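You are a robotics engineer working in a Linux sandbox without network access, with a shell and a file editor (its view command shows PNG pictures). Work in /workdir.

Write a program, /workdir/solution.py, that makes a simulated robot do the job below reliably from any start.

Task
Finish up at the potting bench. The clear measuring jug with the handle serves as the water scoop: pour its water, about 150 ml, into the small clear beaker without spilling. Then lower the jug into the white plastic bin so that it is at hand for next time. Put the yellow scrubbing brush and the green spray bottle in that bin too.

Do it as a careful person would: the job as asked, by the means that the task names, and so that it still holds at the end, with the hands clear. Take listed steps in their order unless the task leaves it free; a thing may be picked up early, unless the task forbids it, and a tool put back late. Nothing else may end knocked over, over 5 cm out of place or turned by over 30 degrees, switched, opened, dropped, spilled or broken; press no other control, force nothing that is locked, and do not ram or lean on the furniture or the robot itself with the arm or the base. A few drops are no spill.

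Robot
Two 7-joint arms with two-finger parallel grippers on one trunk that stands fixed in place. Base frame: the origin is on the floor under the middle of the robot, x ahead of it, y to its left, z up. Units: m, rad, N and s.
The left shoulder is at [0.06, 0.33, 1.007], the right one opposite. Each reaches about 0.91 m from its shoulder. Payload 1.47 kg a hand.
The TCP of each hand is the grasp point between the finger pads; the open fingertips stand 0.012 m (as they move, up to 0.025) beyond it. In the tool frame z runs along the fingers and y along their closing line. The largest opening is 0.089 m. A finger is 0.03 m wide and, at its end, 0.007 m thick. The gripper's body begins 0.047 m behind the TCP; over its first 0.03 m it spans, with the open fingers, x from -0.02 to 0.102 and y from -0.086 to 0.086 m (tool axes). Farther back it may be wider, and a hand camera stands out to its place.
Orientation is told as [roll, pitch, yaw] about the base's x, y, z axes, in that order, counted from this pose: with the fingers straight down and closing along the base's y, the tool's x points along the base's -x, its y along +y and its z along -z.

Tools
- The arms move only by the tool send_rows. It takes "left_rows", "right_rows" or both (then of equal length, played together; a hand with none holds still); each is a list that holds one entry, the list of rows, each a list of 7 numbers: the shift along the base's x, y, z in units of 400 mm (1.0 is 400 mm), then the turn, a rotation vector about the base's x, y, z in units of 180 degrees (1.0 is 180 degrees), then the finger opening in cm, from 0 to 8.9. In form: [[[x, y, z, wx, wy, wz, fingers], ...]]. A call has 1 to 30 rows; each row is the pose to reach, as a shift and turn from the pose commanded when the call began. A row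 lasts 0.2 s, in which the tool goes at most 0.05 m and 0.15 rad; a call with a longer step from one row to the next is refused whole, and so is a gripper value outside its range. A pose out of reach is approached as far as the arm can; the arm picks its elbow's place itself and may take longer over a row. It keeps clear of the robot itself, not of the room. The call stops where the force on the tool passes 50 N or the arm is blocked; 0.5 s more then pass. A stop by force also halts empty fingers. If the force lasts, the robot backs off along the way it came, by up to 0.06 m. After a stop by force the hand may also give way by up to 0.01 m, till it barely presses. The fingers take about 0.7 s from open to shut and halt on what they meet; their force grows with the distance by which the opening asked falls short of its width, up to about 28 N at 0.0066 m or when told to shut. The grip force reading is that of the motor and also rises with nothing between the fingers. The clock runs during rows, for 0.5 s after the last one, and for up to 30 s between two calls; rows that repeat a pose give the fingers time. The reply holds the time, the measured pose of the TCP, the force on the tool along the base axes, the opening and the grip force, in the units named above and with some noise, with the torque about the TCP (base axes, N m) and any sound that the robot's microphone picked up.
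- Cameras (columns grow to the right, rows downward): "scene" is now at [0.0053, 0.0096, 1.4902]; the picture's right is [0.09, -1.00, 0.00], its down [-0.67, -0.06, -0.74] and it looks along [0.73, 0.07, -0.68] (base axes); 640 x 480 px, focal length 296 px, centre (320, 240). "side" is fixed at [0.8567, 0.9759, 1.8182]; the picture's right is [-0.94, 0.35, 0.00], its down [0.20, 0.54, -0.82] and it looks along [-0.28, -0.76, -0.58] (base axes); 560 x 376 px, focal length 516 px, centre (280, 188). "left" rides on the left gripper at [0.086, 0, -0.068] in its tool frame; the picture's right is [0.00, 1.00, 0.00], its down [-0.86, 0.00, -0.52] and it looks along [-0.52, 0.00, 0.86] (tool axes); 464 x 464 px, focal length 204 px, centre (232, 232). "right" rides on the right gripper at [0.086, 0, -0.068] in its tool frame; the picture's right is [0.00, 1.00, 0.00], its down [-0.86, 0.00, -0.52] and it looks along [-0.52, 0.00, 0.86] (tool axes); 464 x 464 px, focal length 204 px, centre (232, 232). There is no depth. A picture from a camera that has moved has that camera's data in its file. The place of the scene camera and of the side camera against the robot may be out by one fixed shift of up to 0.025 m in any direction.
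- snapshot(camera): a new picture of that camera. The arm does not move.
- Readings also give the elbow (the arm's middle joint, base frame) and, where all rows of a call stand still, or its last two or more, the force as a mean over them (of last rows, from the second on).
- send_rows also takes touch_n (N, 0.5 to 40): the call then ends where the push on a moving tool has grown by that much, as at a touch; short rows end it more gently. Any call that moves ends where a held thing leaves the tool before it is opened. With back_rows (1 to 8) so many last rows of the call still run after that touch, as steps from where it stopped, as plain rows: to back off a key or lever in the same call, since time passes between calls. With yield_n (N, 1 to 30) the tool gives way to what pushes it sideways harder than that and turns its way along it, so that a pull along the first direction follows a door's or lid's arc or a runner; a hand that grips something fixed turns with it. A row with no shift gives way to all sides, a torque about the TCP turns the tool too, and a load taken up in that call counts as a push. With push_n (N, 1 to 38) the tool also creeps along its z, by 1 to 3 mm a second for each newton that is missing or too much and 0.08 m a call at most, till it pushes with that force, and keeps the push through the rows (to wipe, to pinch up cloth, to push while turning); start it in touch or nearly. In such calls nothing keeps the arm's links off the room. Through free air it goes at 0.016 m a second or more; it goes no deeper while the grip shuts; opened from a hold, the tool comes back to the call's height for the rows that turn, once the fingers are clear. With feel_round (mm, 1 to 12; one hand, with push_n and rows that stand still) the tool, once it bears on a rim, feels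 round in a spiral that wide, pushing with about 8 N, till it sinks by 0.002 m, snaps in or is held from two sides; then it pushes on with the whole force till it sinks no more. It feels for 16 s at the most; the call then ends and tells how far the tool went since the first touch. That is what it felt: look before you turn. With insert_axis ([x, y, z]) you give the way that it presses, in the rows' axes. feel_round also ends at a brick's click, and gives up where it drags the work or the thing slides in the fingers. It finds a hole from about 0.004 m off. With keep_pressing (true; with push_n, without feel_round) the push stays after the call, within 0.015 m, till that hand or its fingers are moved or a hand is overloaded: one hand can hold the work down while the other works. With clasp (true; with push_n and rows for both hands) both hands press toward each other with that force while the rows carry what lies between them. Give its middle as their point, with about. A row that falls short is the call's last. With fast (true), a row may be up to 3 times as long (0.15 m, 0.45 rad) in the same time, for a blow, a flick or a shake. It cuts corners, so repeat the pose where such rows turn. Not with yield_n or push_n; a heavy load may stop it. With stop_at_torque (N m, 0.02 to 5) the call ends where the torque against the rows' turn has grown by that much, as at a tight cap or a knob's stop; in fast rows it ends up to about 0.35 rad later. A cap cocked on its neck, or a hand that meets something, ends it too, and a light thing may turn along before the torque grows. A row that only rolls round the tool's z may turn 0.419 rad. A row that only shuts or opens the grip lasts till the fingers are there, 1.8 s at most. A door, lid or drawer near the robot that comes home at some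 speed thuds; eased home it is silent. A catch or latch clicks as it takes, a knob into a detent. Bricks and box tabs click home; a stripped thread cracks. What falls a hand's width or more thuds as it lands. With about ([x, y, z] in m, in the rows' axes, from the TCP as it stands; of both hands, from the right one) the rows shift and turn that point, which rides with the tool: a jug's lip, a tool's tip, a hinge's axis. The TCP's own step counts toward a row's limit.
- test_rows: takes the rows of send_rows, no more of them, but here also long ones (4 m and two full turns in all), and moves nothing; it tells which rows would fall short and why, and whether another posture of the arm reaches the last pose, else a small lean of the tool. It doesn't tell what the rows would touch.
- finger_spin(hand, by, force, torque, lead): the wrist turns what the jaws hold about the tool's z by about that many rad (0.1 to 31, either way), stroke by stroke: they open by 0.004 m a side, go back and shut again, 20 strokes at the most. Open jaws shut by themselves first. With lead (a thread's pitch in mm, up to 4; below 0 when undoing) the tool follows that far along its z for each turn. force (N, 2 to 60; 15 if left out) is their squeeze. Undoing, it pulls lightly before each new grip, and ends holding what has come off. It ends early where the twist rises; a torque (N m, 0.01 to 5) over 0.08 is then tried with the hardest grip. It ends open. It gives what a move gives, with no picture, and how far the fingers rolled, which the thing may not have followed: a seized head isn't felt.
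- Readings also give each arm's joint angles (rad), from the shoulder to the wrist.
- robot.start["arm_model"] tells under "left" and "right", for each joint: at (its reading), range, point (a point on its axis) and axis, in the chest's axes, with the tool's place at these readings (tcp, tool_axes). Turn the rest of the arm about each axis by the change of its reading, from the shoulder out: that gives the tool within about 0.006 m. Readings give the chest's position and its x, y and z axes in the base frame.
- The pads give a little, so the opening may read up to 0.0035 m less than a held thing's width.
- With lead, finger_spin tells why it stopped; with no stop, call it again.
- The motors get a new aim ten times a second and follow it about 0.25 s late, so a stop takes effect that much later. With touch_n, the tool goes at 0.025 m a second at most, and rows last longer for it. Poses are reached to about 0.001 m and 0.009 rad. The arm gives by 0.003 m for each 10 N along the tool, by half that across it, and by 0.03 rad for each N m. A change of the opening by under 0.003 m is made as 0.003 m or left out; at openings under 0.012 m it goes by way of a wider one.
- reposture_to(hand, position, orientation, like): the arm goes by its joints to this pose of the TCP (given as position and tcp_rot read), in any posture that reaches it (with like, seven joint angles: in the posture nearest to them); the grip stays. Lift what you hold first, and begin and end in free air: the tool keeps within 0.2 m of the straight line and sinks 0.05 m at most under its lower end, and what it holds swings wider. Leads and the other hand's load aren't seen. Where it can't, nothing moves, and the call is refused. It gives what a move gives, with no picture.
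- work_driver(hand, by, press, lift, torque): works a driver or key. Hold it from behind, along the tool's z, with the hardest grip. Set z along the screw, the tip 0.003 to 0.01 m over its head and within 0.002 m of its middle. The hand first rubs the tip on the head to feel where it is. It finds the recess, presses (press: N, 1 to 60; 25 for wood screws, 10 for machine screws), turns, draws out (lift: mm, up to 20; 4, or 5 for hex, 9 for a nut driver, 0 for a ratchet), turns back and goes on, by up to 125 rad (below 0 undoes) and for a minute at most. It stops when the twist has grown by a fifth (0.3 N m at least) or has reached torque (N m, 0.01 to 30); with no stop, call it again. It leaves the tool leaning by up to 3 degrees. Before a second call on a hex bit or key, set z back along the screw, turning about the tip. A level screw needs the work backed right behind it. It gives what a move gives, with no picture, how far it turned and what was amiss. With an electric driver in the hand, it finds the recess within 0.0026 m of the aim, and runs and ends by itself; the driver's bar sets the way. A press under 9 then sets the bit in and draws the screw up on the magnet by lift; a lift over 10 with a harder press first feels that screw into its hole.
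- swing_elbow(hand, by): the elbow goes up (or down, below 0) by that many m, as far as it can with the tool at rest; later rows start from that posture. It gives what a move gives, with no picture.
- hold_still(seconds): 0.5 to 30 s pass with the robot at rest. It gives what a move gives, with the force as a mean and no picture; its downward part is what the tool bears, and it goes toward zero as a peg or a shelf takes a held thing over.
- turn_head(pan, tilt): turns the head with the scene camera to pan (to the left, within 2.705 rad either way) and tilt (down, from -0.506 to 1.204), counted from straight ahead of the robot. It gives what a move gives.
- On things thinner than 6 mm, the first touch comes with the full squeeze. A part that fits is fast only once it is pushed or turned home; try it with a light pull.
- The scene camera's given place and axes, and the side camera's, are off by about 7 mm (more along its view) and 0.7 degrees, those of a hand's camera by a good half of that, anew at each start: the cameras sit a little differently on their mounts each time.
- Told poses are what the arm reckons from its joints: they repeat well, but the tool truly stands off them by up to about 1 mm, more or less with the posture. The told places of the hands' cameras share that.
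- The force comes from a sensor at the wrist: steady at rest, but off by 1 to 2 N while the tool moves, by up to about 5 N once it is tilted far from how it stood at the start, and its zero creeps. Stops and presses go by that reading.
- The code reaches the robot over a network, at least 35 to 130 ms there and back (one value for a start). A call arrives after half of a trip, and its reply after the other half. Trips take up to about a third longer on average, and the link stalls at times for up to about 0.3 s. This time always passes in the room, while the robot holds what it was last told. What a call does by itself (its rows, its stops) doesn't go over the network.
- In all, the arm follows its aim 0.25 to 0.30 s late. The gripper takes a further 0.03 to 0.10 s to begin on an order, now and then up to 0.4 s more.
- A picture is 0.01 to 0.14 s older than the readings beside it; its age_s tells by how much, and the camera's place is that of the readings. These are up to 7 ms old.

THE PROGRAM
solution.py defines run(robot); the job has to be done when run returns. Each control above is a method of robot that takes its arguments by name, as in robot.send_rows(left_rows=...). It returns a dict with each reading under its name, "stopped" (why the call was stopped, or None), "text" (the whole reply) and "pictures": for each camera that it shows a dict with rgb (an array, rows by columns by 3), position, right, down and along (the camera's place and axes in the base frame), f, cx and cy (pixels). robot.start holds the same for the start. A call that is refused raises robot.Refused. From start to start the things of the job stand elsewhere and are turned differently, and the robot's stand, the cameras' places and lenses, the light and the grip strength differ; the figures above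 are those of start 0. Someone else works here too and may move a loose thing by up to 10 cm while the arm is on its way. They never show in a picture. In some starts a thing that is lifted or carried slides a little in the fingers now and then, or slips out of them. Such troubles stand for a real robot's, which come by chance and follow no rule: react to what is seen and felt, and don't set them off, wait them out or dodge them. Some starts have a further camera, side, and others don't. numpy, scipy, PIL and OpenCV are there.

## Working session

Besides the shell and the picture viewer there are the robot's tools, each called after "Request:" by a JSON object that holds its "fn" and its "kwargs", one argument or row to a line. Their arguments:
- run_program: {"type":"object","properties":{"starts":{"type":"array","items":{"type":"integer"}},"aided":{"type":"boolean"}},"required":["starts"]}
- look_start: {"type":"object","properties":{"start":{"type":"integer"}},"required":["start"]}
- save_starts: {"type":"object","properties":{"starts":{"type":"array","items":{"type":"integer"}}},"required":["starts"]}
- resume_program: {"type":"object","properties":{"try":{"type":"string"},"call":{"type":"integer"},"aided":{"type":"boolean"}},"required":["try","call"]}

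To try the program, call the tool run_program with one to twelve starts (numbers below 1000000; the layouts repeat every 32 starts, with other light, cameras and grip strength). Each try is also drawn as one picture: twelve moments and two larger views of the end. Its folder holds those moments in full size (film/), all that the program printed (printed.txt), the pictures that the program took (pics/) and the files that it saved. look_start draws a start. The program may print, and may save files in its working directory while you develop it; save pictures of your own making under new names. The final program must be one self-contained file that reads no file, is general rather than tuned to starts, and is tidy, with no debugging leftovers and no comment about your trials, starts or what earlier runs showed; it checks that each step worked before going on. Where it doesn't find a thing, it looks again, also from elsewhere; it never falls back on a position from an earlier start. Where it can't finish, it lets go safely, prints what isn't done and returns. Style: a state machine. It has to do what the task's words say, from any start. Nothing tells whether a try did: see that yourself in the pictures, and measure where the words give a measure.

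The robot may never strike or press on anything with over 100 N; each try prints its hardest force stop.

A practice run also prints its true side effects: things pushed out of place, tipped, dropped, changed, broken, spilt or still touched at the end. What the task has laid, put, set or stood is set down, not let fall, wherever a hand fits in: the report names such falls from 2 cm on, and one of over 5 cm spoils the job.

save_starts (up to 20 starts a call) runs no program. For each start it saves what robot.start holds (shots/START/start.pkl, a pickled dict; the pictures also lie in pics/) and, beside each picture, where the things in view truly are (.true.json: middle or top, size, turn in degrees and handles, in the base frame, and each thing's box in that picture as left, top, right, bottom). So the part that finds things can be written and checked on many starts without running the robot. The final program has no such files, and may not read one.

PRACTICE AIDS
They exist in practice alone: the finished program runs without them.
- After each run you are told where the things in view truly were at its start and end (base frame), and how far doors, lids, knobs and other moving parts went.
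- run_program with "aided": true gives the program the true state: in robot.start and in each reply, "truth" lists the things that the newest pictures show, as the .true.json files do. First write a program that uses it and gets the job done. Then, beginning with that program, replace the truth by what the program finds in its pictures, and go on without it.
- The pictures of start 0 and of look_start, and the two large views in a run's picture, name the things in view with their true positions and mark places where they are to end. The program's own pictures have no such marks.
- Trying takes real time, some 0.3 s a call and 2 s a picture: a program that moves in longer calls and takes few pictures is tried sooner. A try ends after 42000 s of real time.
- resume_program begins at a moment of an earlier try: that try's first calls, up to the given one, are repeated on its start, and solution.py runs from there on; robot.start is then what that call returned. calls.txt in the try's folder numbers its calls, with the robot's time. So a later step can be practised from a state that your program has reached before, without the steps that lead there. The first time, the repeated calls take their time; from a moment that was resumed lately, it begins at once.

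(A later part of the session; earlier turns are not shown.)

```bash
cd /workdir && cat src/b_arm.py src/c_plan.py
```

```text
# ---------------------------------------------------------------- the arm

def hand_balls(opening):
    """Balls (x, y, z, radius in the tool frame) that cover the fingers and the gripper's body."""
    y = opening / 2
    balls = [(x, side * (y + 0.005), z, 0.006) for side in (-1, 1) for x in (-0.01, 0.01)
             for z in (0.018, 0.0, -0.018)]
    for side in (-1, 1):
        balls += [(0, side * (y + 0.014), -0.04, 0.016), (0, side * (y + 0.026), -0.064, 0.017),
                  (0, side * 0.035, -0.09, 0.033)]
    return np.array(balls)


HAND_BALLS = hand_balls(0.056)
WRIST_BALLS = np.array([(0.086, 0, -0.07, 0.025), (0.06, 0, -0.105, 0.018), (-0.043, 0, -0.11, 0.022),
                        (0, 0, -0.125, 0.052), (0, 0, -0.165, 0.05), (0, 0, -0.205, 0.05), (0, 0, -0.25, 0.06)])
FOREARM = np.array([0.0, 0.075, 0.15, 0.225, 0.3])     # balls on the forearm, counted from the wrist
LINK_RADII = np.r_[WRIST_BALLS[:, 3], 0.065, 0.062, 0.058, 0.055, 0.06, 0.085]


class Arm:
    """The kinematics of one arm. Joint angles come in batches (count, 7)."""

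    def __init__(self, start, hand):
        model, chest = start["arm_model"][hand], np.array(start["chest position"])
        self.hand = hand
        self.outward = 1.0 if hand == "left" else -1.0
        self.zero = np.array(model["at"])
        self.points = np.array(model["point"]) + chest
        self.axes = np.array(model["axis"]) / length(np.array(model["axis"]))[:, None]
        self.tool = shift(*(np.array(model["tcp"]) + chest))
        self.tool[:3, :3] = Rotation.from_matrix(np.array(model["tool_axes"]).T).as_matrix()
        self.cross = [np.cross(np.eye(3), axis) for axis in self.axes]
        self.shoulder = self.points[0]
        self.forearm_sign = np.sign((self.points[3] - self.points[4]) @ self.axes[4])
        # The limits keep the elbow from locking straight and the hand from folding onto the arm.
        self.low, self.high = np.array(model["range"]).T
        self.low[[3, 5]] = 0.55, -1.3
        self.high[[3, 5]] = 2.95, 2.75

    def forward(self, joints):
        """The tool's pose, and each joint's point and axis."""
        spin, move = np.tile(np.eye(3), (len(joints), 1, 1)), np.zeros((len(joints), 3))
        points, axes = np.empty((2, len(joints), 7, 3))
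        angles = (joints - self.zero)[:, :, None, None]
        for i, cross in enumerate(self.cross):
            points[:, i], axes[:, i] = spin @ self.points[i] + move, spin @ self.axes[i]
            spin = spin @ (np.eye(3) + np.sin(angles[:, i]) * cross + (1 - np.cos(angles[:, i])) * (cross @ cross))
            move = points[:, i] - spin @ self.points[i]
        tool = shift(*move.T)
        tool[:, :3, :3] = spin
        return tool @ self.tool, points, axes

    def correction(self, joints, target, damping=1e-5):
        """The least change of the joints that takes the tool to the target, as the robot's control picks it."""
        tool, points, axes = self.forward(joints)
        move, spin = difference(tool, target)
        error = np.c_[move, 0.3 * spin]
        rates = np.concatenate([np.cross(axes, tool[:, None, :3, 3] - points), 0.3 * axes], 2)
        normal = np.swapaxes(rates, 1, 2) @ rates + damping * np.eye(6)
        return (rates @ np.linalg.solve(normal, error[..., None]))[..., 0], length(error)

    def postures(self, targets, elbows=(-0.7, 0.0, 0.7), wrists=(-1.3, 0.0, 1.3)):
        """Postures that reach the targets: the index of the target, and the joints."""
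        index, elbow, wrist = combinations(range(len(targets)), elbows, wrists)
        index = index.astype(int)
        targets = targets[index]
        reach = targets[:, :3, 3] - 0.25 * targets[:, :3, 2] - self.shoulder
        joints = np.tile([0.0, -0.1, 0.0, 1.6, 0.0, 1.1, 0.0], (len(index), 1))
        joints[:, 0] = self.axes[0, 2] * (np.arctan2(reach[:, 1], reach[:, 0]) + elbow)
        joints[:, 2] = -self.axes[0, 2] * elbow
        joints[:, 4] = wrist
        for _ in range(30):
            change, error = self.correction(joints, targets, 1e-3)
            joints += change * np.minimum(1, 0.5 / (np.abs(change).max(1, keepdims=True) + 1e-9))
            joints[:, 6] = wrap(joints[:, 6])
            joints[:, :6] = np.clip(joints[:, :6], self.low[:6] + 0.1, self.high[:6] - 0.1)
        good = (error < 0.001) & (self.joint_room(joints) > 0.09)
        _, first = np.unique(np.c_[index, np.round(joints / 0.5)][good], axis=0, return_index=True)
        return index[good][first], joints[good][first]

    def joint_room(self, joints):
        return np.minimum(joints - self.low, self.high - joints).min(-1)

    def balls(self, joints):
        """The tool's pose, and the middles of the balls of the hand and of the links."""
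        tool, points, axes = self.forward(joints)
        forearm = points[:, 4, None] + self.forearm_sign * FOREARM[:, None] * axes[:, 4, None]
        links = np.concatenate([carry_points(tool, WRIST_BALLS[:, :3]), forearm, points[:, 3, None]], 1)
        return tool, carry_points(tool, HAND_BALLS[:, :3]), links

    def solids(self, joints):
        """This arm as an obstacle to the other one."""
        _, hand, links = self.balls(joints[None])
        balls = list(zip(links[0], LINK_RADII)) + [(hand[0].mean(0), 0.08), ((links[0, -1] + self.shoulder) / 2, 0.09)]
        return [post_solid(middle, radius, radius) for middle, radius in balls] + [self.column()]

    def column(self):
        return post_solid(self.shoulder - (0, 0, 0.1), 0.075, 0.18)

    def posture_at(self, x, y, z, heading, lean):
        """A plain posture with the camera on top. Positive y and heading lie to the arm's own side."""
        target = place(x, self.outward * y, z, self.outward * heading) @ turn_y(-lean) @ turn_x(np.pi)
        return self.postures(target[None], (0.0,), (0.0,))[1][0]


# ---------------------------------------------------------------- ways to grip

@dataclass
class Grip:
    tool: np.ndarray       # the tool's pose in the thing's frame
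    way_out: np.ndarray    # the direction, in the thing's frame, from which the hand comes
    opening: float         # of the fingers, before and after
    width: float           # what they read when shut on it
    cost: float

    def backed_off(self, distance):
        return shift(*self.way_out * distance) @ self.tool


def make_grip(tool, opening, width, cost, rise=0.0):
    way_out = (0, 0, rise) - tool[:3, 2]
    return Grip(tool, way_out / length(way_out), opening, width, cost)


def jug_grip(around, lean, side, cost):
    """A pinch of the wall. It holds far more twist than a pinch of the narrow handle."""
    at = shift(0.0565, side * 0.0065 * np.sin(lean), 0.121 + 0.015 * np.sin(lean))
    tool = turn_z(around) @ at @ turn_y(rad(5)) @ turn_z(side * np.pi / 2) @ turn_y(lean) @ FINGERS_DOWN
    return make_grip(tool, 0.044, 0.007, cost, rise=0.7)


def pouring_grips():
    """Beside the handle, leaning toward the spout, so that the hand's camera has the lip in view."""
    return [jug_grip(-side * rad(around), rad(lean), side, 0.01 * abs(around - 75) + 0.02 * abs(lean - 35))
            for side in (-1, 1) for around in (50, 75, 100) for lean in (25, 35, 45)]


def jug_grips():
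    return [jug_grip(rad(way * around), rad(lean), side, 0.01 * abs(lean - 25))
            for way in (-1, 1) for around in (45, 80, 115) for side in (-1, 1) for lean in (5, 25, 45)]


def brush_grips():
    return [make_grip(place(-0.006, 0, 0.072, end) @ turn_y(rad(lean)) @ FINGERS_DOWN, 0.056, 0.023,
                      0.015 * abs(lean - 10), rise=0.5)
            for end in (0, np.pi) for lean in (-15, 0, 15, 30, 45)]


def bottle_grips():
    """By the flat sides of the head, above the trigger, or else by the collar."""
    grips = []
    for end, lean in itertools.product((0, np.pi), (-15, 0, 20, 40, 55, 70)):
        x = -0.014 * np.sin(rad(lean)) if end else 0.0
        grips.append(make_grip(place(x, 0, 0.206, end) @ turn_y(rad(lean)) @ FINGERS_DOWN, 0.056, 0.027,
                               0.005 * abs(lean - 30), rise=0.3))
    for side, around in itertools.product((-1, 1), (70, 90)):
        grips.append(make_grip(place(0, 0, 0.152, side * rad(around)) @ turn_y(rad(78)) @ FINGERS_DOWN,
                               0.05, 0.034, 3.0))
    return grips


def grips_for(name):
    return {"jug": jug_grips, "brush": brush_grips, "bottle": bottle_grips}[name]()


# ---------------------------------------------------------------- planning

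HOVER, CLOSE_BY = 0.13, 0.06      # how far from its grip the hand stops to look
LOW_CARRY, HIGH_CARRY, HIGHEST_CARRY = 0.045, 0.122, 0.175
# The lip during the pour: the jug's tilt in degrees, how far short of the beaker's middle, how high over its rim.
POUR_PATH = np.array([(20, 0.05, 0.085), (45, 0.025, 0.045), (60, 0.012, 0.026), (80, 0.012, 0.022),
                      (102, 0.008, 0.022)])
POUR_PATH[:, 0] = rad(POUR_PATH[:, 0])


def pouring_pose(beaker, heading, extra, tilt):
    """The jug's pose at a tilt. Its handle points along the heading; the lip is raised by the extra height."""
    back, up = (np.interp(tilt, POUR_PATH[:, 0], POUR_PATH[:, i]) for i in (1, 2))
    over = place(beaker[0, 3], beaker[1, 3], BENCH + BEAKER_HEIGHT + extra, heading)
    return over @ shift(back, 0, up) @ turn_y(-tilt) @ shift(*-JUG_LIP)


def gap_cost(gap):
    return 5 * np.maximum(1 - gap / 0.03, 0) ** 2


def cell_of(poses):
    """A number that is the same for poses close together."""
    return (np.round(poses[:, :2, 3] / 0.03) @ (1000, 10) + np.round(yaw_of(poses) / rad(60))).astype(int)


class Plans:
    """Alternatives that are played through together: arrays with one entry for each."""

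    def __init__(self, **columns):
        self.__dict__.update(columns)

    def __len__(self):
        return len(self.cost)

    def __getitem__(self, index):
        return Plans(**{name: column[index] for name, column in vars(self).items()})

    def branch(self, **options):
        """Each alternative once with each of the options."""
        count = len(next(iter(options.values())))
        out = self[np.repeat(np.arange(len(self)), count)]
        vars(out).update({name: np.asarray(values)[np.tile(np.arange(count), len(self))]
                          for name, values in options.items()})
        return out

    def best(self, count, kinds=None, guess=0.0):
        """The cheapest ones, but spread over the kinds."""
        cost = self.cost + guess
        order = np.argsort(cost)
        if kinds is not None:
            seen = {}
            rank = [next(seen.setdefault(kind, itertools.count())) for kind in kinds[order].tolist()]
            order = order[np.argsort(cost[order] + 0.7 * np.array(rank), kind="stable")]
        return self[order[:count]]


class Planner:
    """Plays moves through for one arm and one thing, in a world with the other arm at rest."""

    def __init__(self, arm, world, other_arm, name=None):
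        self.arm, self.world, self.name = arm, world, name
        self.around = world.obstacles(without=name) + other_arm + [arm.column()]
        self.room = self.around + world.furniture()
        self.target = solids_at(name, world.things[name]) if name in world.things else []

    def gap(self, joints, grip=None, standing=False):
        """The least gap to the room, of the arm and of the thing held with the grip."""
        tool, hand, links = self.arm.balls(joints)
        gap = np.minimum(clearance(hand, HAND_BALLS[:, 3], self.room),
                         clearance(links, LINK_RADII, self.room + (self.target if standing else [])))
        if grip is not None:
            gap = np.minimum(gap, clearance(carry_points(tool @ invert(grip), SHAPES[self.name].points), 0.0,
                                            self.around))
        return gap

    def stretch(self, tools):
        """How far the arm must stretch at the least for these poses: 0 at ease, 1 at its full length."""
        wrist = tools[..., :3, 3] - 0.247 * tools[..., :3, 2] - self.arm.shoulder
        along = np.sum(wrist * tools[..., :3, 2], -1)
        across = np.sqrt(np.maximum(np.sum(wrist ** 2, -1) - along ** 2, 0))
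        return np.maximum(np.hypot(along, across - 0.076) - 0.55, 0) / 0.095

    def play(self, plans, route, holding=False, standing=False):
        """Follows each route (alternatives, poses, 4, 4) in straight lines; keeps and prices those that work."""
        good = self.stretch(route).max(1) < 1
        plans, route = plans[good], route[good]
        if not len(plans):
            return plans
        joints, grips = plans.joints.copy(), plans.grip if holding else None
        first_gap = self.gap(joints, grips, standing)
        least_gap = np.minimum(0.006, first_gap - 0.002)     # what starts out closer may not get closer still
        least_room = np.minimum(0.07, self.arm.joint_room(joints) - 0.02)
        gap, room, travel = np.full(len(plans), 1.0), np.full(len(plans), 1.0), np.zeros(len(plans))
        route = np.concatenate([self.arm.forward(joints)[0][:, None], route], 1)
        alive = np.ones(len(plans), bool)
        for leg in range(route.shape[1] - 1):
            move, spin = difference(route[:, leg], route[:, leg + 1])
            steps = np.ceil(np.maximum(length(move) / 0.02, length(spin) / 0.12) + 1e-6)
            for step in range(1, int(steps.max()) + 1):
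                now = np.flatnonzero(alive & (steps >= step))
                if not len(now):
                    break
                share = (step / steps[now])[:, None]
                target = advance(route[now, leg], share * move[now], share * spin[now])
                change, _ = self.arm.correction(joints[now], target)
                rest, error = self.arm.correction(joints[now] + change, target)
                joints[now] += change + rest
                travel[now] += length(change)
                gap[now] = np.minimum(gap[now], self.gap(joints[now], grips[now] if holding else None, standing))
                room[now] = np.minimum(room[now], self.arm.joint_room(joints[now]))
                alive[now] = ((error < 0.008) & (np.abs(change).max(1) < 0.45) & (gap[now] > least_gap[now])
                              & (room[now] > least_room[now]))
        plans.joints = joints
        plans.cost = plans.cost + 0.15 * travel + gap_cost(gap) + 4 * np.maximum(1 - room / 0.4, 0) ** 2
        return plans[alive]

    def swing_gap(self, start, end):
        """The least gap on the way from postures to postures by the joints."""
        share = np.linspace(0, 1, 25)[1:, None, None]
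        joints = (start + share * (end - start)).reshape(-1, 7)
        _, hand, _ = self.arm.balls(joints)
        gap = np.minimum(self.gap(joints, standing=True), clearance(hand, HAND_BALLS[:, 3], self.target))
        return gap.reshape(24, -1).min(0)

    def raised(self, joints):
        """The same postures with the shoulder drawn back, which lifts the hand."""
        return joints - np.array([0, 0.45, 0, 0, 0, 0, 0])

    def swings(self, start, ends):
        """For each end posture, the postures to pass on a clear way to it, or None."""
        start = np.tile(start, (len(ends), 1))
        ways = [None] * len(ends)
        for stops in ([], [self.raised(ends)], [self.raised(start), self.raised(ends)]):
            todo = np.flatnonzero([way is None for way in ways])
            if len(todo):
                chain = [posture[todo] for posture in [start, *stops, ends]]
                gap = np.min([self.swing_gap(a, b) for a, b in zip(chain, chain[1:])], 0)
                need = np.minimum(0.04, np.minimum(self.gap(chain[0], standing=True),
                                                   self.gap(chain[-1], standing=True)) - 0.005)
                for k in np.flatnonzero(gap > np.maximum(need, 0.0)):
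                    ways[todo[k]] = [posture[k] for posture in chain[1:]]
        return ways

    def takes(self, grips, start, count=40):
        """Ways to come from the start posture and grip the thing where it stands."""
        pose = self.world.things[self.name]
        tools = np.array([grip.tool for grip in grips])
        index, joints = self.arm.postures(pose @ tools)
        plans = Plans(choice=index, grip=tools[index], joints=joints, gripping=joints.copy(),
                      cost=np.array([grip.cost for grip in grips])[index] + 0.2 * np.abs(joints[:, 2]))
        if len(plans):
            plans = plans[self.gap(joints, standing=True) > 0.006]
        hovers = pose @ np.array([grip.backed_off(HOVER) for grip in grips])
        plans = self.play(plans, hovers[plans.choice, None], standing=True).best(2 * count, None)
        plans.hover, plans.joints = plans.joints, plans.gripping
        plans = plans[np.array([way is not None for way in self.swings(start, plans.hover)], bool)]
        plans.way_out = np.array([grip.way_out for grip in grips])[plans.choice]
        return plans.best(count, plans.choice)

    def carries(self, plans, heights, shorts, count):
        """Adds the carry to each alternative's goal: up, over while turning either way round, and down.

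        The high part may end short of the goal, which saves reach. The most promising are played through.
        """
        height, short, long_way = combinations(heights, shorts, (0, 1))
        start = self.arm.forward(plans.joints)[0] @ invert(plans.grip)
        plans.start = start
        plans = plans.branch(height=height, short=short, long_way=long_way > 0)
        swing = wrap(yaw_of(plans.goal) - yaw_of(plans.start))
        plans.swing = np.where(plans.long_way, swing - np.copysign(2 * np.pi, swing), swing)
        plans = plans[np.abs(plans.swing) < 4.5]
        if not len(plans):
            return plans
        first, last = (plans.start @ plans.grip)[:, :2, 3], (plans.goal @ plans.grip)[:, :2, 3]
        outward = last - self.arm.shoulder[:2]
        last = last - plans.short[:, None] * outward / length(outward)[:, None]
        route = []
        for share in np.linspace(0, 1, 4):
            tool = place(0, 0, BENCH + plans.height, yaw_of(plans.start) + share * plans.swing) @ plans.grip
            tool[:, :2, 3] = first + share * (last - first)
            route.append(tool)
        plans.route = np.stack(route + [shift(z=plans.last_drop) @ plans.goal @ plans.grip,
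                                        plans.goal @ plans.grip], 1)
        plans.cost = plans.cost + 6 * plans.height + 8 * plans.short
        stretch = self.stretch(plans.route).max(1)
        guess = (0.4 * np.abs(plans.swing) + 3 * stretch ** 2)[stretch < 1]
        plans = plans[stretch < 1]
        plans = plans.best(count, plans.kind, guess)
        return self.play(plans, plans.route, holding=True)

    def hand_fits(self, plans, poses):
        """The alternatives in which hand, wrist and thing are clear and in reach with the thing at these poses."""
        tools = poses @ plans.grip
        balls = np.vstack([HAND_BALLS, WRIST_BALLS])
        good = self.stretch(tools) < 1
        if good.any():
            good[good] = clearance(carry_points(tools[good], balls[:, :3]), balls[:, 3], self.room) > 0.006
        return good

    def thing_gap(self, poses):
        return clearance(carry_points(poses, SHAPES[self.name].points), 0.0, self.around)

    def pours(self, plans, count=30):
        """Adds the carry to the beaker and the pour, which ends where it began."""
        beaker = self.world.things["beaker"]
        heading, extra = combinations(rad(np.arange(0, 360, 15)), (0.0, 0.02))
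        free = np.all([self.thing_gap(pouring_pose(beaker, heading, extra, tilt)) > 0.006
                       for tilt in POUR_PATH[:, 0]], 0)
        if not (free.any() and len(plans)):
            return plans[:0]
        plans = plans.branch(heading=heading[free], extra=extra[free], last_drop=np.zeros(free.sum()))
        plans.cost = plans.cost + 60 * plans.extra
        for tilt in POUR_PATH[::-1, 0]:
            plans.goal = pouring_pose(beaker, plans.heading, plans.extra, tilt)
            plans = plans[self.hand_fits(plans, plans.goal)]
        plans.kind = plans.choice * 100 + np.round(plans.heading / rad(30))
        plans = self.carries(plans, (LOW_CARRY, HIGH_CARRY), (0.0,), 1200)
        plans.at_beaker = plans.joints
        plans = self.pour_through(plans)
        plans.joints = plans.at_beaker
        return plans.best(count, plans.choice)

    def pour_through(self, plans):
        beaker = self.world.things["beaker"]
        route = [pouring_pose(beaker, plans.heading, plans.extra, tilt) @ plans.grip for tilt in POUR_PATH[:, 0]]
        return self.play(plans, np.stack(route, 1), holding=True)

    def sets_down(self, plans, spots, costs, heights, shorts):
        """Adds the carry to one of the spots (poses of the thing), and the way out of the open hand."""
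        if not (len(plans) and len(spots)):
            return plans[:0]
        plans = plans.branch(goal=spots, spot_cost=costs, kind=cell_of(spots), last_drop=np.full(len(spots), 0.035))
        plans.cost = plans.cost + plans.spot_cost
        plans = plans[self.hand_fits(plans, plans.goal)]
        plans = self.carries(plans.best(6000, plans.kind), heights, shorts, 1500)
        plans.at_goal = plans.joints
        away = plans.goal @ shift(*(plans.way_out * HOVER).T) @ plans.grip
        plans = self.play(plans, away[:, None])
        return plans.best(200, plans.kind)

    def stows(self, plans):
        """Adds the carry to a free spot in the bin."""
        x, y, yaw = combinations(np.linspace(-0.11, 0.11, 15), np.linspace(-0.14, 0.14, 19), rad(np.arange(0, 360, 30)))
        spots = self.world.things["bin"] @ place(x, y, BIN_FLOOR, yaw)
        spots = spots[self.thing_gap(spots) > 0.012]
        return self.sets_down(plans, spots, np.zeros(len(spots)), (HIGH_CARRY, HIGHEST_CARRY), (0.0, 0.05))

    def shifts(self, plans, handy):
        """Adds the carry to a free spot on the bench, if possible near the handy place."""
        x, y, yaw = combinations(self.world.front + np.arange(0.08, 0.45, 0.04), np.arange(-0.44, 0.5, 0.04),
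                                 rad(np.arange(0, 360, 30)))
        spots = place(x, y, BENCH, yaw)
        points = carry_points(spots, SHAPES[self.name].points)
        in_bin = (np.abs((invert(self.world.things["bin"]) @ spots)[:, :2, 3]) < BIN_HALF).all(1)
        gap = self.thing_gap(spots)
        free = ~in_bin & (gap > 0.025) & (points[..., 0].min(1) > self.world.front + 0.01)
        costs = 12 * length(spots[:, :2, 3] - handy) + 30 * (0.06 - gap)
        return self.sets_down(plans, spots[free], costs[free], (LOW_CARRY, HIGH_CARRY), (0.0,))

    def sweep(self, plans):
        """Balls that cover what arm and thing pass through toward the end of each carry."""
        _, hand, links = self.arm.balls(plans.at_goal)
        route = plans.route[:, 1:] @ invert(plans.grip)[:, None]
        thing = carry_points(route, SHAPES[self.name].points).reshape(len(plans), -1, 3)
        return np.concatenate([thing, hand, links], 1), np.r_[np.zeros(thing.shape[1]), HAND_BALLS[:, 3], LINK_RADII]


def leave_room(name, plans, later):
    """Orders the ways to stow a thing, adding what each costs the (planner, plans) of the things that follow."""
    later = [(planner.name, ways, planner.sweep(ways)) for planner, ways in later if len(ways)]

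    def hindrance(placed, spots, sweep):
        gap = np.array([clearance(*sweep, solids_at(placed, spot)) for spot in spots])
        return np.where(gap > 0.012, gap_cost(gap), 12.0)

    costs = [ways.cost + hindrance(name, plans.goal, sweep) for _, ways, sweep in later]
    if len(later) == 2:
        between = hindrance(later[0][0], later[0][1].goal, later[1][2])
        costs = [costs[0] + np.array([(between + row).min(1) for row in costs[1]])]
    if costs:
        plans.cost = plans.cost + costs[0].min(1)
    return plans.best(len(plans))
```

```bash
cd /workdir && cat src/d_eyes_aided.py src/e_body.py src/f_job.py src/z_record.py ld.py offline.py op1.py mont.py rect.py
```

```text
NAMES={'measuring jug':('jug',-0.015),'lab beaker':('beaker',0.002),'linen basket':('bin',0),'bench brush':('brush',0),'plant mister':('bottle',0.0075)}
class Eyes:
    def __init__(self, body):
        self.body=body; self.known={}; self.raw={}
    def look(self,camera):
        p=self.body.picture(camera); self.seen=set()
        for t in self.body.readings['truth']:
            if t['name'] in NAMES:
                n,dx=NAMES[t['name']]; self.raw[n]=t; self.seen.add(n)
                self.known[n]=place(t['centre'][0],t['centre'][1],t['foot_top_z'][0],rad(t['yaw']))@shift(dx,0,0)
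        return p
    def survey(self, views, world):
        th=dict(self.known)
        for n,t in self.raw.items():
            if t['tilt']>5: print('TILTED',t)
        far=max(carry_points(th['bin'],SHAPES['bin'].parts[0][1])[:,0].max()+0.02,th['bottle'][0,3]+0.06,0.9) if world is None else world.wall
        return World(far-0.6,-0.6,th,[box_solid((far-0.45,0.44,0.9),(far-0.15,0.75,0.94))])
    def refine(self,name,view,world):
        return self.known[name]
    def in_hand(self,name,view,tool,grip):
        t=self.raw[name]; exp=tool@invert(grip); dx=[v[1] for v in NAMES.values() if v[0]==name][0]
        c=carry_points(exp,np.array([[-dx,0,t['size'][2]/2 if tilt_of(exp)<0.3 else {'jug':.0725,'brush':.042,'bottle':.1125}[name]]]))[0]
        print('   in hand',name,name in self.seen,'off',np.round(t['centre']-c,3),'yaw',round(np.degrees(wrap(rad(t['yaw'])-yaw_of(exp)))),'tilt',t['tilt'],round(np.degrees(tilt_of(exp))))
        return grip

# ---------------------------------------------------------------- driving the robot

class Trouble(Exception):
    """A step did not go as it should."""


class Body:
    """The robot's controls, with the latest readings."""

    def __init__(self, robot):
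        self.robot = robot
        self.readings = dict(robot.start)
        self.arms = {hand: Arm(robot.start, hand) for hand in HANDS}
        self.fingers = {hand: self.width(hand) for hand in HANDS}     # the opening last asked for

    def call(self, control, **arguments):
        try:
            reply = getattr(self.robot, control)(**arguments)
        except self.robot.Refused as refusal:
            raise Trouble(f"{control} was refused: {refusal}") from refusal
        self.readings.update(reply)
        return reply

    def tool(self, hand):
        pose = shift(*self.readings[hand + "_position"])
        pose[:3, :3] = Rotation.from_euler("xyz", self.readings[hand + "_tcp_rot"]).as_matrix()
        return pose @ FINGERS_DOWN

    def joints(self, hand):
        return np.array(self.readings[hand + "_joint angles"])

    def width(self, hand):
        return self.readings[hand + "_width"]

    def load(self, hand, seconds=1.0):
        """The downward force on the hand at rest. Only differences at one attitude of the tool mean much."""
        return -self.call("hold_still", seconds=seconds)[hand + "_contact_force"][2]

    def send(self, hand, poses, **options):
        """One call that leads through the poses, a row for each. Returns why it stopped, if it did."""
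        move, spin = difference(self.tool(hand), np.array(poses))
        rows = np.c_[move / 0.4, spin / np.pi, np.full(len(poses), min(100 * self.fingers[hand], 8.9))]
        return self.call("send_rows", **{hand + "_rows": [rows.tolist()]}, **options)["stopped"]

    def rows_to(self, hand, route, pace, twist):
        poses, start = [], self.tool(hand)
        for end in route:
            move, spin = difference(start, end)
            count = int(max(length(move) / pace, length(spin) / twist)) + 1
            poses += [advance(start, move * k / count, spin * k / count) for k in range(1, count + 1)]
            start = end
        return poses

    def follow(self, hand, route, pace=0.03, twist=0.1, **options):
        """Moves in straight lines through the route's poses. Pace (m) and twist (rad) are the steps of a row."""
        poses = self.rows_to(hand, route, pace, twist)
        for part in np.array_split(poses, -(-len(poses) // 28)):
            stopped = self.send(hand, part, **options)
            if stopped:
                raise Trouble(f"the {hand} hand was stopped: {stopped}")
            move, spin = difference(self.tool(hand), part[-1])
            if length(move) > 0.008 or length(spin) > 0.06:
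                raise Trouble(f"the {hand} hand fell short by {length(move):.3f} m")

    def lower_to_touch(self, hand, depth):
        """Goes straight down, gently, until something bears the load. Returns whether it did."""
        poses = self.rows_to(hand, [shift(z=-depth) @ self.tool(hand)], 0.002, 0.1)
        return any(self.send(hand, part, touch_n=3.5) for part in np.array_split(poses, -(-len(poses) // 30)))

    def set_fingers(self, hand, opening):
        self.fingers[hand] = opening
        self.send(hand, [self.tool(hand)])
        self.call("hold_still", seconds=0.5)
        return self.width(hand)

    def swing(self, hand, joints):
        """Goes to a posture by the joints."""
        tool = self.arms[hand].forward(joints[None])[0][0]
        angles = Rotation.from_matrix((tool @ invert(FINGERS_DOWN))[:3, :3]).as_euler("xyz")
        reply = self.call("reposture_to", hand=hand, position=tool[:3, 3].tolist(), orientation=angles.tolist(),
                          like=joints.tolist())
        if reply["stopped"]:
            raise Trouble(f"the {hand} arm was stopped: {reply['stopped']}")

    def picture(self, camera):
        return self.call("snapshot", camera=camera)["pictures"][camera]


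# ---------------------------------------------------------------- the job

STOW_ORDER = ("jug", "brush", "bottle")
MOST_GRIPS = 6          # for one thing
MOST_TROUBLES = 25
REGRIP_COST = 8.0


def other(hand):
    return HANDS[hand == "left"]


def has_moved(before, now, distance, angle):
    move, spin = difference(before, now)
    return length(move) > distance or length(spin) > angle


@dataclass
class Errand:
    """What one hand is about to do with one thing."""
    name: str
    hand: str
    grip: Grip
    hover: np.ndarray               # the posture from which it comes
    spot: np.ndarray = None         # where on the bench to set it down for a new grip
    hold: np.ndarray = None         # the tool's pose in the thing's frame, while it is held


class Job:
    """The state machine. Each state is a method that does one step, checks it, and returns the next state."""

    def __init__(self, robot):
        self.body = Body(robot)
        self.eyes = Eyes(self.body)
        arms = self.body.arms
        self.lookout = {hand: arms[hand].posture_at(0.40, 0.33, 1.27, -0.3, 0.5) for hand in HANDS}
        self.parked = {hand: arms[hand].posture_at(0.20, 0.62, 1.27, 0.6, 0.3) for hand in HANDS}
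        self.world = None
        self.errand = None
        self.poured = False
        self.grips_taken = dict.fromkeys(STOW_ORDER, 0)
        self.given_up = {}

    def run(self):
        state, troubles = self.begin, 0
        while state:
            print(f"{self.body.readings['time_s']:.0f} s: {state.__name__}")
            try:
                state = state()
            except Trouble as trouble:
                print("  trouble:", trouble)
                troubles += 1
                state = self.recover if troubles < 4 else None

    # ---- helpers

    def planner(self, hand, name=None, world=None, other_joints=None):
        rest = self.parked[other(hand)] if other_joints is None else other_joints
        return Planner(self.body.arms[hand], world or self.world, self.body.arms[other(hand)].solids(rest), name)

    def swing_to(self, hand, joints, name=None):
        """Takes an empty hand to a posture, by a clear way."""
        now = self.body.joints(hand)
        if np.abs(now - joints).max() < 0.15:
            return
        planner = self.planner(hand, name, other_joints=self.body.joints(other(hand)))
        way = planner.swings(now, joints[None])[0]
        if way is None:
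            print('  no clear swing')
            way = [planner.raised(now), joints]
        for posture in way:
            self.body.swing(hand, posture)

    def held_plans(self):
        errand = self.errand
        return Plans(cost=np.zeros(1), choice=np.zeros(1, int), joints=self.body.joints(errand.hand)[None],
                     grip=errand.hold[None], way_out=errand.grip.way_out[None])

    def ways_to_stow(self, name, hand, world):
        planner = self.planner(hand, name, world)
        return planner, planner.stows(planner.takes(grips_for(name), self.lookout[hand], 8))

    def later_ways(self, name):
        """The ways to stow the things that come after this one, each by the hand nearer to it."""
        names = [later for later in STOW_ORDER[STOW_ORDER.index(name) + 1:] if not self.world.in_bin(later)]
        world = replace(self.world, things={key: pose for key, pose in self.world.things.items() if key != name})
        return [self.ways_to_stow(later, HANDS[int(world.things[later][1, 3] < 0)], world) for later in names]

    def ways_on(self, name, hand, world):
        """The grips, and the ways in which this hand can do all that is next for the thing, best first."""
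        planner = self.planner(hand, name, world)
        if name == "jug" and not self.poured:
            grips = pouring_grips()
            pours = planner.pours(planner.takes(grips, self.lookout[hand]))
            pours = pours.best(8, pours.choice)
            pours.pour_number = np.arange(len(pours))
            stows = planner.stows(pours)
            costs = pours.cost + REGRIP_COST
            if len(stows):
                np.minimum.at(costs, stows.pour_number, stows.cost)
            pours.cost = costs
            return grips, pours.best(len(pours))
        return grips_for(name), self.ways_to_stow(name, hand, world)[1]

    def way_to_regrip(self, name, plans_of):
        """A way to set the thing down on the bench so that one of the hands can go on with it."""
        options = []
        for hand, taker in itertools.product(plans_of, HANDS):
            handy = (0.48, 0.13 * self.body.arms[taker].outward)
            ways = self.planner(hand, name).shifts(plans_of[hand], handy)
            if len(ways):
                ways = ways.best(8, np.round(yaw_of(ways.goal) / rad(60)))
                options += [(ways.cost[k] + 0.5 * k, hand, taker, ways[k:k + 1]) for k in range(len(ways))]
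        best = (np.inf, None, None)
        for cost, hand, taker, way in sorted(options, key=lambda option: option[0]):
            if cost + 4 > best[0]:
                break
            onward = self.ways_on(name, taker, self.world.moved(name, way.goal[0]))[1]
            if len(onward) and cost + onward.cost.min() < best[0]:
                best = (cost + onward.cost.min(), hand, way)
        return best

    def look_at(self, name):
        """Finds a standing thing anew from the working hand. Returns how it stood before."""
        before = self.world.things[name]
        now = self.eyes.refine(name, self.eyes.look(self.errand.hand), self.world)
        if now is None:
            raise Trouble(f"the {SHAPES[name].label} is not where it was")
        self.world = self.world.moved(name, now)
        return before, now

    def check_hold(self):
        """Checks that the thing is still in the fingers, and measures how it sits there."""
        errand, body = self.errand, self.body
        if abs(body.width(errand.hand) - errand.grip.width) > 0.005:
            print('   width', body.width(errand.hand))
            if body.width(errand.hand) < 0.002:
                raise Trouble(f"the {SHAPES[errand.name].label} is no longer in the fingers")
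        view = self.eyes.look(errand.hand)
        errand.hold = self.eyes.in_hand(errand.name, view, body.tool(errand.hand), errand.hold)
        return view

    # ---- states

    def begin(self):
        self.body.call("turn_head", pan=0.0, tilt=0.72)
        for hand in HANDS:
            self.body.swing(hand, self.lookout[hand])
        return self.survey

    def survey(self):
        self.errand = None
        if self.world:
            for hand in sorted(HANDS, key=lambda h: -self.body.tool(h)[0, 3]):
                self.swing_to(hand, self.lookout[hand])
        views = [self.eyes.look(camera) for camera in ("scene", *HANDS)]
        self.world = self.eyes.survey(views, self.world)
        return self.choose

    def choose(self):
        todo = [name for name in STOW_ORDER if not self.world.in_bin(name) and name not in self.given_up]
        if not todo:
            return self.finish
        name = todo[0]
        options = []
        for hand in HANDS:
            grips, ways = self.ways_on(name, hand, self.world)
            if len(ways):
                if name != "jug" or self.poured:
                    alone = ways.cost.min()
                    ways = leave_room(name, ways, self.later_ways(name))
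                    ways.cost += alone - ways.cost[0]
                options.append((ways.cost[0], Errand(name, hand, grips[ways.choice[0]], ways.hover[0])))
        if min([cost for cost, _ in options], default=np.inf) > REGRIP_COST + 6:
            grips = grips_for(name)
            takes = {hand: self.planner(hand, name).takes(grips, self.lookout[hand], 10) for hand in HANDS}
            cost, hand, way = self.way_to_regrip(name, takes)
            if way:
                options.append((cost + 4, Errand(name, hand, grips[way.choice[0]], way.hover[0], way.goal[0])))
        print('  ', name, [(round(c, 1), e.hand, e.spot is not None) for c, e in options])
        if not options or self.grips_taken[name] >= MOST_GRIPS:
            self.given_up[name] = "out of reach"
            return self.choose
        self.errand = min(options, key=lambda option: option[0])[1]
        return self.approach

    def approach(self):
        errand, body = self.errand, self.body
        self.swing_to(other(errand.hand), self.parked[other(errand.hand)])
        self.swing_to(errand.hand, errand.hover)
        body.set_fingers(errand.hand, errand.grip.opening)
        planned = self.world.things[errand.name]
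        for distance in (CLOSE_BY, None):
            _, now = self.look_at(errand.name)
            if has_moved(planned, now, 0.025, rad(15)):
                print('   MOVED', errand.name, distance)
                self.back_away()
                return self.survey
            if distance:
                body.follow(errand.hand, [now @ errand.grip.backed_off(distance)], pace=0.02)
        return self.take

    def back_away(self):
        errand, body = self.errand, self.body
        tool = body.tool(errand.hand)
        direction = (tool @ invert(errand.grip.tool))[:3, :3] @ errand.grip.way_out
        body.follow(errand.hand, [shift(*direction * 0.05) @ tool], pace=0.02)

    def take(self):
        errand, body = self.errand, self.body
        pose = self.world.things[errand.name]
        self.grips_taken[errand.name] += 1
        body.follow(errand.hand, [pose @ errand.grip.backed_off(CLOSE_BY)], pace=0.015)
        body.follow(errand.hand, [pose @ errand.grip.tool], pace=0.005, touch_n=4)
        empty = body.load(errand.hand)
        width = body.set_fingers(errand.hand, 0.0)
        print('   width', width, errand.grip.width, body.readings[errand.hand + '_grasp_force'], body.readings[errand.hand + '_contact_force'])
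        errand.hold = errand.grip.tool
        self.check_hold()
        body.follow(errand.hand, [shift(z=0.03) @ body.tool(errand.hand)], pace=0.008)
        print('   weight', body.load(errand.hand) - empty)
        self.check_hold()
        return self.bring_to_beaker if errand.name == "jug" and not self.poured and errand.spot is None else self.bring

    def bring_to_beaker(self):
        errand, body = self.errand, self.body
        planner = self.planner(errand.hand, "jug")
        pours = planner.pours(self.held_plans(), 8)
        if not len(pours):
            print('   no pour')
            return self.bring
        pours.pour_number = np.arange(len(pours))
        stows, costs = planner.stows(pours), pours.cost + REGRIP_COST
        if len(stows):
            np.minimum.at(costs, stows.pour_number, stows.cost)
        self.pour_plan = pours[np.argmin(costs, keepdims=True)]
        body.follow(errand.hand, self.pour_plan.route[0], pace=0.02, twist=0.08)
        return self.pour

    def pour(self):
        errand, body, plan = self.errand, self.body, self.pour_plan
        planned = self.world.things["beaker"]

        def tip(degrees, twist):
            route = pouring_pose(self.world.things["beaker"], plan.heading[0], plan.extra[0], rad(degrees))
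            body.follow(errand.hand, route @ errand.hold, pace=0.015, twist=twist)

        full = body.load(errand.hand)
        for degrees in ([30, 45], [52, 58], [62, 66, 70], [74, 78], [82, 88], [95, 102]):
            view = self.check_hold()
            now = self.eyes.refine("beaker", view, self.world)
            self.world = self.world.moved("beaker", now)
            if length((now - planned)[:2, 3]) > 0.02:
                print('   MOVED beaker', degrees)
                if degrees[0] > 30:
                    tip([45, 20], 0.06)
                return self.bring_to_beaker
            tip(degrees, 0.05 if degrees[0] < 60 else 0.01)
        body.call("hold_still", seconds=2.5)
        self.check_hold()
        tip([80, 60, 45, 20], 0.08)
        print('   poured', full - body.load(errand.hand))
        self.check_hold()
        self.poured = True
        return self.bring

    def bring(self):
        errand, body = self.errand, self.body
        planner = self.planner(errand.hand, errand.name)
        ways = []
        if errand.spot is not None:
            ways = planner.sets_down(self.held_plans(), errand.spot[None], [0.0], (LOW_CARRY, HIGH_CARRY), (0.0,))
        elif errand.name != "jug" or self.poured:
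            ways = planner.stows(self.held_plans())
            if len(ways):
                ways = leave_room(errand.name, ways, self.later_ways(errand.name))
                print('   stow cost', ways.cost[0])
        if not len(ways):
            ways = self.way_to_regrip(errand.name, {errand.hand: self.held_plans()})[2]
            if ways is None:
                raise Trouble("no way on")
        self.goal = ways.goal[0]
        body.follow(errand.hand, ways.route[0, :4], pace=0.025)
        self.check_hold()
        before, now = self.look_at("bin")
        if has_moved(before, now, 0.01, rad(4)):
            print('   MOVED bin')
            return self.bring
        body.follow(errand.hand, ways.route[0, 4:5], pace=0.015)
        return self.set_down

    def set_down(self):
        errand, body = self.errand, self.body
        self.check_hold()
        body.follow(errand.hand, [shift(z=0.015) @ self.goal @ errand.hold], pace=0.008)
        touched = body.lower_to_touch(errand.hand, 0.03)
        print('   touch', touched, body.readings['stopped'], (body.tool(errand.hand) @ invert(errand.hold))[2, 3], body.readings[errand.hand + '_contact_force'])
        self.world = self.world.moved(errand.name, self.goal)
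        body.set_fingers(errand.hand, errand.grip.opening)
        errand.hold = None
        body.follow(errand.hand, [self.goal @ errand.grip.backed_off(HOVER)], pace=0.02)
        self.eyes.look(errand.hand)
        return self.survey

    def recover(self):
        errand, body = self.errand, self.body
        self.eyes.look(errand.hand); self.eyes.look('scene')
        print('   ', body.readings['text'][:0], body.width(errand.hand), self.eyes.raw[errand.name])
        if errand.hold is not None and body.width(errand.hand) > 0.002:
            body.lower_to_touch(errand.hand, 0.2)
        body.set_fingers(errand.hand, errand.grip.opening)
        self.back_away()
        self.back_away()
        return self.survey

    def finish(self):
        print('given up', self.given_up)
        return None


def run(robot):
    Job(robot).run()


_run = run
def run(robot):
    import pickle, inspect, traceback
    log=[]
    class Spy:
        start=robot.start; Refused=robot.Refused
        def __getattr__(s,n):
            f=getattr(robot,n)
            def g(**k):
                r=f(**k)
                if n=='snapshot':
                    tags=[fr.function for fr in inspect.stack()[1:9]]
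                    e=job.errand
                    pics={c:{**p,'rgb':cv2.imencode('.png',p['rgb'])[1]} for c,p in r['pictures'].items()}
                    log.append(dict(tags=tags,camera=k['camera'],pictures=pics,truth=r.get('truth'),readings={a:b for a,b in job.body.readings.items() if a not in('pictures','truth','text','arm_model')},
                        errand=e and dict(name=e.name,hand=e.hand,hold=e.hold,grip=e.grip.tool),world=job.world and dict(vars(job.world))))
                return r
            return g
    job=Job(Spy())
    try: job.run()
    finally: pickle.dump((robot.start,log),open('log.pkl','wb'))
import pickle, cv2, numpy as np, glob
def load_log(d):
    st,log=pickle.load(open(d+'/log.pkl','rb'))
    for e in log:
        for p in e['pictures'].values(): p['rgb']=cv2.imdecode(p['rgb'],1)
        e['pic']=e['pictures'][e['camera']]
    return st,log
import pickle, json, glob, time, sys
exec(''.join(open(f'/workdir/src/{f}.py').read() for f in ('a_geometry','b_arm','c_plan')))
np.set_printoptions(precision=2,suppress=True,linewidth=200)
NAMES={'measuring jug':('jug',-0.015),'lab beaker':('beaker',0.002),'linen basket':('bin',0),'bench brush':('brush',0),'plant mister':('bottle',0.0075)}
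def true_things(lst):
    out={}
    for t in lst:
        if t['name'] in NAMES:
            n,dx=NAMES[t['name']]; out[n]=place(t['centre'][0],t['centre'][1],t.get('foot_top_z',[BENCH])[0],rad(t['yaw']))@shift(dx,0,0)
    return out
def load(s):
    st=pickle.load(open(f'/workdir/shots/{s}/start.pkl','rb')); th={}
    for f in glob.glob(f'/workdir/shots/{s}/pics/*.true.json'): th.update(true_things(json.load(open(f))['things']))
    return st,th
from offline import *
for s in map(int,sys.argv[1:]) if len(sys.argv)>1 else range(32):
    st,th=load(s); arms={h:Arm(st,h) for h in HANDS}
    far=max(carry_points(th['bin'],SHAPES['bin'].parts[0][1])[:,0].max()+0.02,th['bottle'][0,3]+0.06,0.9)
    w=World(far-0.6,-0.65,th,[])
    park={h:arms[h].posture_at(0.2,0.62,1.27,0.6,0.3) for h in HANDS}
    look={h:arms[h].posture_at(0.40,0.33,1.27,-0.3,0.5) for h in HANDS}
    def P(h,n,w): 
        o='left' if h=='right' else 'right'; return Planner(arms[h],w,arms[o].solids(park[o]),n)
    def direct(h,n,w):
        p=P(h,n,w); return p,p.stows(p.takes(grips_for(n),look[h],8))
    t=time.time(); msg=f'{s}: '
    p=P('left','jug',w); a=p.takes(pouring_grips(),look['left']); b=p.pours(a)
    c=p.stows(b.best(8,b.choice))
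    msg+=f'jug {len(a)} {len(b)} {len(c)} '
    if len(b): msg+=f'pour {b.cost[0]:.1f} '
    if not len(c):
        w=w.moved('jug',place(0.45,0.05,BENCH,0)); msg+='R '; c=direct('right','jug',w)[1]
    if len(c): 
        c0=c.cost.min(); c=leave_room('jug',c,[direct('right','brush',w),direct('left','bottle',w)])
        msg+=f'cost {c0:.1f} {c.cost[0]:.1f} g{c.choice[0]} '; w=w.moved('jug',c.goal[0])
    msg+=f'({time.time()-t:.0f}s) | '
    for h,n in (('right','brush'),('left','bottle')):
        t=time.time(); c=direct(h,n,w)[1]
        msg+=f'{n} {len(c)} '
        if len(c): 
            if n=='brush': c=leave_room(n,c,[direct('left','bottle',w)])
            msg+=f'cost {c.cost[0]:.1f} g{c.choice[0]} '; w=w.moved(n,c.goal[0])
        msg+=f'({time.time()-t:.0f}s) | '
    print(msg,flush=True)
import sys, numpy as np, pickle
from PIL import Image, ImageDraw
def mont(ims, cols, out, labels=None):
    w=max(i.width for i in ims); h=max(i.height for i in ims)
    rows=(len(ims)+cols-1)//cols
    M=Image.new('RGB',(w*cols,h*rows))
    for k,i in enumerate(ims):
        M.paste(i,((k%cols)*w,(k//cols)*h))
        if labels: ImageDraw.Draw(M).text(((k%cols)*w+3,(k//cols)*h+3),str(labels[k]),fill=(255,255,0))
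    M.save(out)
if __name__=='__main__':
    cam=sys.argv[1]; ss=list(map(int,sys.argv[3:]))
    ims=[Image.fromarray(pickle.load(open(f'shots/{s}/start.pkl','rb'))['pictures'][cam]['rgb']) for s in ss]
    mont(ims,3,sys.argv[2],ss)
import numpy as np, cv2
from PIL import Image, ImageDraw
def proj(c,P):
    d=np.asarray(P)-c['position']; z=d@c['along']
    return np.stack([c['cx']+c['f']*(d@c['right'])/z,c['cy']+c['f']*(d@c['down'])/z],-1)
def rect(c,o,u,v,ur,vr,s=4,grid=True):
    U=np.arange(ur[0],ur[1],1/s); V=np.arange(vr[1],vr[0],-1/s)
    P=np.array(o)+U[None,:,None]*1e-3*np.array(u)+V[:,None,None]*1e-3*np.array(v)
    m=(proj(c,P)-0.5).astype(np.float32)
    im=Image.fromarray(cv2.remap(c['rgb'],m[...,0],m[...,1],cv2.INTER_CUBIC))
    d=ImageDraw.Draw(im)
    if grid:
      for a in range(-400,400,10):
        for b in range(-400,400,10):
            x=(a-ur[0])*s;y=(vr[1]-b)*s
            d.rectangle([x,y,x+1,y+1],fill=(0,0,255))
        if a%20==0:
            d.text(((a-ur[0])*s-5,0),str(a),fill=(255,255,0)); d.text((0,(vr[1]-a)*s-5),str(a),fill=(255,255,0))
    return im
```

```bash
cd /workdir && ls runs/009_start18 runs/009_start0 && cat runs/009_start18/printed.txt && head -40 runs/009_start18/calls.txt | cut -c1-250; cat runs/009_start0/printed.txt
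```

```text
runs/009_start0:
calls.txt
film
film.png
log.pkl
pics
printed.txt
solution.py

runs/009_start18:
calls.txt
film
film.png
log.pkl
pics
printed.txt
solution.py
0 s: begin
8 s: survey
8 s: choose
   jug [(np.float64(5.5), 'left', False)]
8 s: approach
18 s: take
   width 0.0072 0.007 21.3 [1.2, -0.2, 0.2]
   in hand jug True off [0.001 0.    0.002] yaw 1 tilt 1 1
   weight 3.4
   in hand jug True off [0.    0.    0.002] yaw 1 tilt 1 0
30 s: bring_to_beaker
  trouble: the left hand fell short by 0.010 m
39 s: recover
     0.0072 {'name': 'measuring jug', 'centre': [0.267, -0.234, 1.048], 'size': [0.173, 0.12, 0.145], 'yaw': -162.0, 'tilt': 20, 'foot_top_z': [0.948, 1.147], 'handles': [[0.197, -0.257, 1.082]]}
45 s: survey
TILTED {'name': 'measuring jug', 'centre': [0.08, -0.983, 0.048], 'size': [0.173, 0.12, 0.145], 'yaw': -149.0, 'tilt': 86, 'foot_top_z': [-0.049, 0.146], 'handles': [[0.022, -1.026, 0.013]]}
50 s: choose
   jug []
50 s: choose
   brush [(np.float64(1.7), 'right', False)]
50 s: approach
64 s: take
   width 0.0255 0.023 22.1 [0.5, -0.1, 0.0]
   in hand brush True off [0. 0. 0.] yaw 0 tilt 0 0
   weight 1.5
   in hand brush True off [-0.001  0.     0.   ] yaw 0 tilt 0 0
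75 s: bring
   stow cost 6.296169128166892
   in hand brush True off [-0.    -0.     0.001] yaw 0 tilt 0 0
86 s: set_down
   in hand brush True off [-0.001  0.001  0.   ] yaw 0 tilt 0 0
   touch True stopped in row 11 (right hand): the force on the tool changed by as much as was asked; the commanded pose now lies on the row's line, as far along as the tool got 0.9038928482214269 [0.1, -0.3, -0.3]
94 s: survey
TILTED {'name': 'measuring jug', 'centre': [0.08, -0.983, 0.048], 'size': [0.173, 0.12, 0.145], 'yaw': -149.0, 'tilt': 86, 'foot_top_z': [-0.049, 0.146], 'handles': [[0.022, -1.026, 0.013]]}
99 s: choose
   bottle [(np.float64(4.6), 'left', False)]
99 s: approach
109 s: take
   width 0.0321 0.034 22.6 [-1.8, -1.2, 2.3]
   in hand bottle True off [ 0.002 -0.002 -0.002] yaw 8 tilt 0 0
   weight 4.300000000000001
   in hand bottle True off [ 0.002 -0.002 -0.002] yaw 8 tilt 0 0
121 s: bring
   stow cost 1.463826329544478
   in hand bottle True off [-0.001 -0.002 -0.002] yaw 8 tilt 1 0
129 s: set_down
   in hand bottle True off [-0.001 -0.003 -0.002] yaw 7 tilt 0 0
   touch True stopped in row 10 (left hand): the force on the tool changed by as much as was asked; the commanded pose now lies on the row's line, as far along as the tool got 0.906402576954399 [0.8, -1.6, -2.4]
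138 s: survey
TILTED {'name': 'measuring jug', 'centre': [0.08, -0.983, 0.048], 'size': [0.173, 0.12, 0.145], 'yaw': -149.0, 'tilt': 86, 'foot_top_z': [-0.049, 0.146], 'handles': [[0.022, -1.026, 0.013]]}
142 s: choose
142 s: finish
given up {'jug': 'out of reach'}
1 1.2 s turn_head
2 4.4 s reposture_to
3 7.5 s reposture_to
4 7.5 s snapshot
5 7.6 s snapshot
6 7.7 s snapshot
7 10.8 s reposture_to
8 13.3 s reposture_to
9 15.3 s send_rows
10 16.4 s hold_still
11 16.4 s snapshot
12 18.0 s send_rows
13 18.1 s snapshot
14 18.9 s send_rows
15 22.1 s send_rows
16 23.6 s hold_still
17 25.4 s send_rows
18 26.4 s hold_still
19 26.5 s snapshot
20 28.0 s send_rows
21 29.6 s hold_still
22 29.6 s snapshot
23 34.8 s send_rows
24 39.2 s send_rows
25 39.3 s snapshot
26 39.5 s snapshot
27 40.8 s send_rows
28 41.8 s send_rows
29 42.8 s hold_still
30 44.1 s send_rows
31 45.3 s send_rows
32 48.3 s reposture_to
33 50.3 s reposture_to
34 50.3 s snapshot
35 50.4 s snapshot
36 50.5 s snapshot
37 58.6 s reposture_to
38 60.6 s reposture_to
39 61.8 s send_rows
40 62.8 s hold_still
0 s: begin
8 s: survey
8 s: choose
   jug [(np.float64(3.6), 'left', False), (np.float64(3.3), 'right', False)]
8 s: approach
23 s: take
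   width 0.008 0.007 27.5 [-0.9, -0.2, -0.1]
   in hand jug True off [0.    0.    0.001] yaw 2 tilt 1 0
   weight 3.2
   in hand jug True off [-0.     0.001  0.001] yaw 2 tilt 1 0
35 s: bring_to_beaker
44 s: pour
   in hand jug True off [0.001 0.    0.001] yaw 2 tilt 19 20
   in hand jug True off [0.001 0.    0.002] yaw 3 tilt 44 45
   in hand jug True off [ 0.001 -0.001  0.001] yaw 4 tilt 57 58
   in hand jug True off [ 0.001 -0.001 -0.   ] yaw 6 tilt 69 70
   in hand jug True off [ 0.001 -0.    -0.001] yaw 9 tilt 77 78
   in hand jug True off [ 0.001 -0.001 -0.001] yaw 36 tilt 87 88
   in hand jug True off [ 0.002 -0.001 -0.001] yaw -10 tilt 101 102
   poured 1.6
   in hand jug True off [ 0.001 -0.001  0.001] yaw 2 tilt 19 20
80 s: bring
   stow cost 8.931568606106124
   in hand jug True off [0.001 0.    0.001] yaw 2 tilt 2 0
96 s: set_down
   in hand jug True off [ 0.    -0.     0.001] yaw 2 tilt 2 0
   touch True stopped in row 12 (right hand): the force on the tool changed by as much as was asked; the commanded pose now lies on the row's line, as far along as the tool got 0.9039269622160443 [-0.2, 0.1, 0.1]
105 s: survey
109 s: choose
   brush [(np.float64(2.7), 'right', False)]
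109 s: approach
122 s: take
   width 0.0256 0.023 28.0 [-0.3, 0.2, -0.2]
   in hand brush True off [-0.    -0.     0.001] yaw 0 tilt 0 0
   weight 1.2999999999999998
   in hand brush True off [-0.    -0.     0.001] yaw 0 tilt 0 0
133 s: bring
   stow cost 6.683252801563216
   in hand brush True off [ 0.    -0.001  0.   ] yaw 0 tilt 0 0
143 s: set_down
   in hand brush True off [ 0.    -0.001  0.001] yaw 1 tilt 0 0
   touch True stopped in row 12 (right hand): the force on the tool changed by as much as was asked; the commanded pose now lies on the row's line, as far along as the tool got 0.9029225637484861 [0.4, -0.1, 0.2]
152 s: survey
157 s: choose
   bottle [(np.float64(4.5), 'left', False)]
157 s: approach
169 s: take
   width 0.032 0.034 28.3 [-0.1, 2.2, 2.3]
   in hand bottle True off [ 0.001  0.001 -0.   ] yaw -8 tilt 1 0
   weight 4.3999999999999995
   in hand bottle True off [ 0.001  0.002 -0.001] yaw -8 tilt 1 0
181 s: bring
   stow cost 1.4097214319447111
   in hand bottle True off [ 0.002  0.002 -0.   ] yaw -8 tilt 0 0
187 s: set_down
   in hand bottle True off [ 0.002  0.001 -0.   ] yaw -8 tilt 1 0
   touch True stopped in row 11 (left hand): the force on the tool changed by as much as was asked; the commanded pose now lies on the row's line, as far along as the tool got 0.9047006546599585 [1.0, 0.6, -2.9]
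196 s: survey
202 s: choose
202 s: finish
given up {}
```

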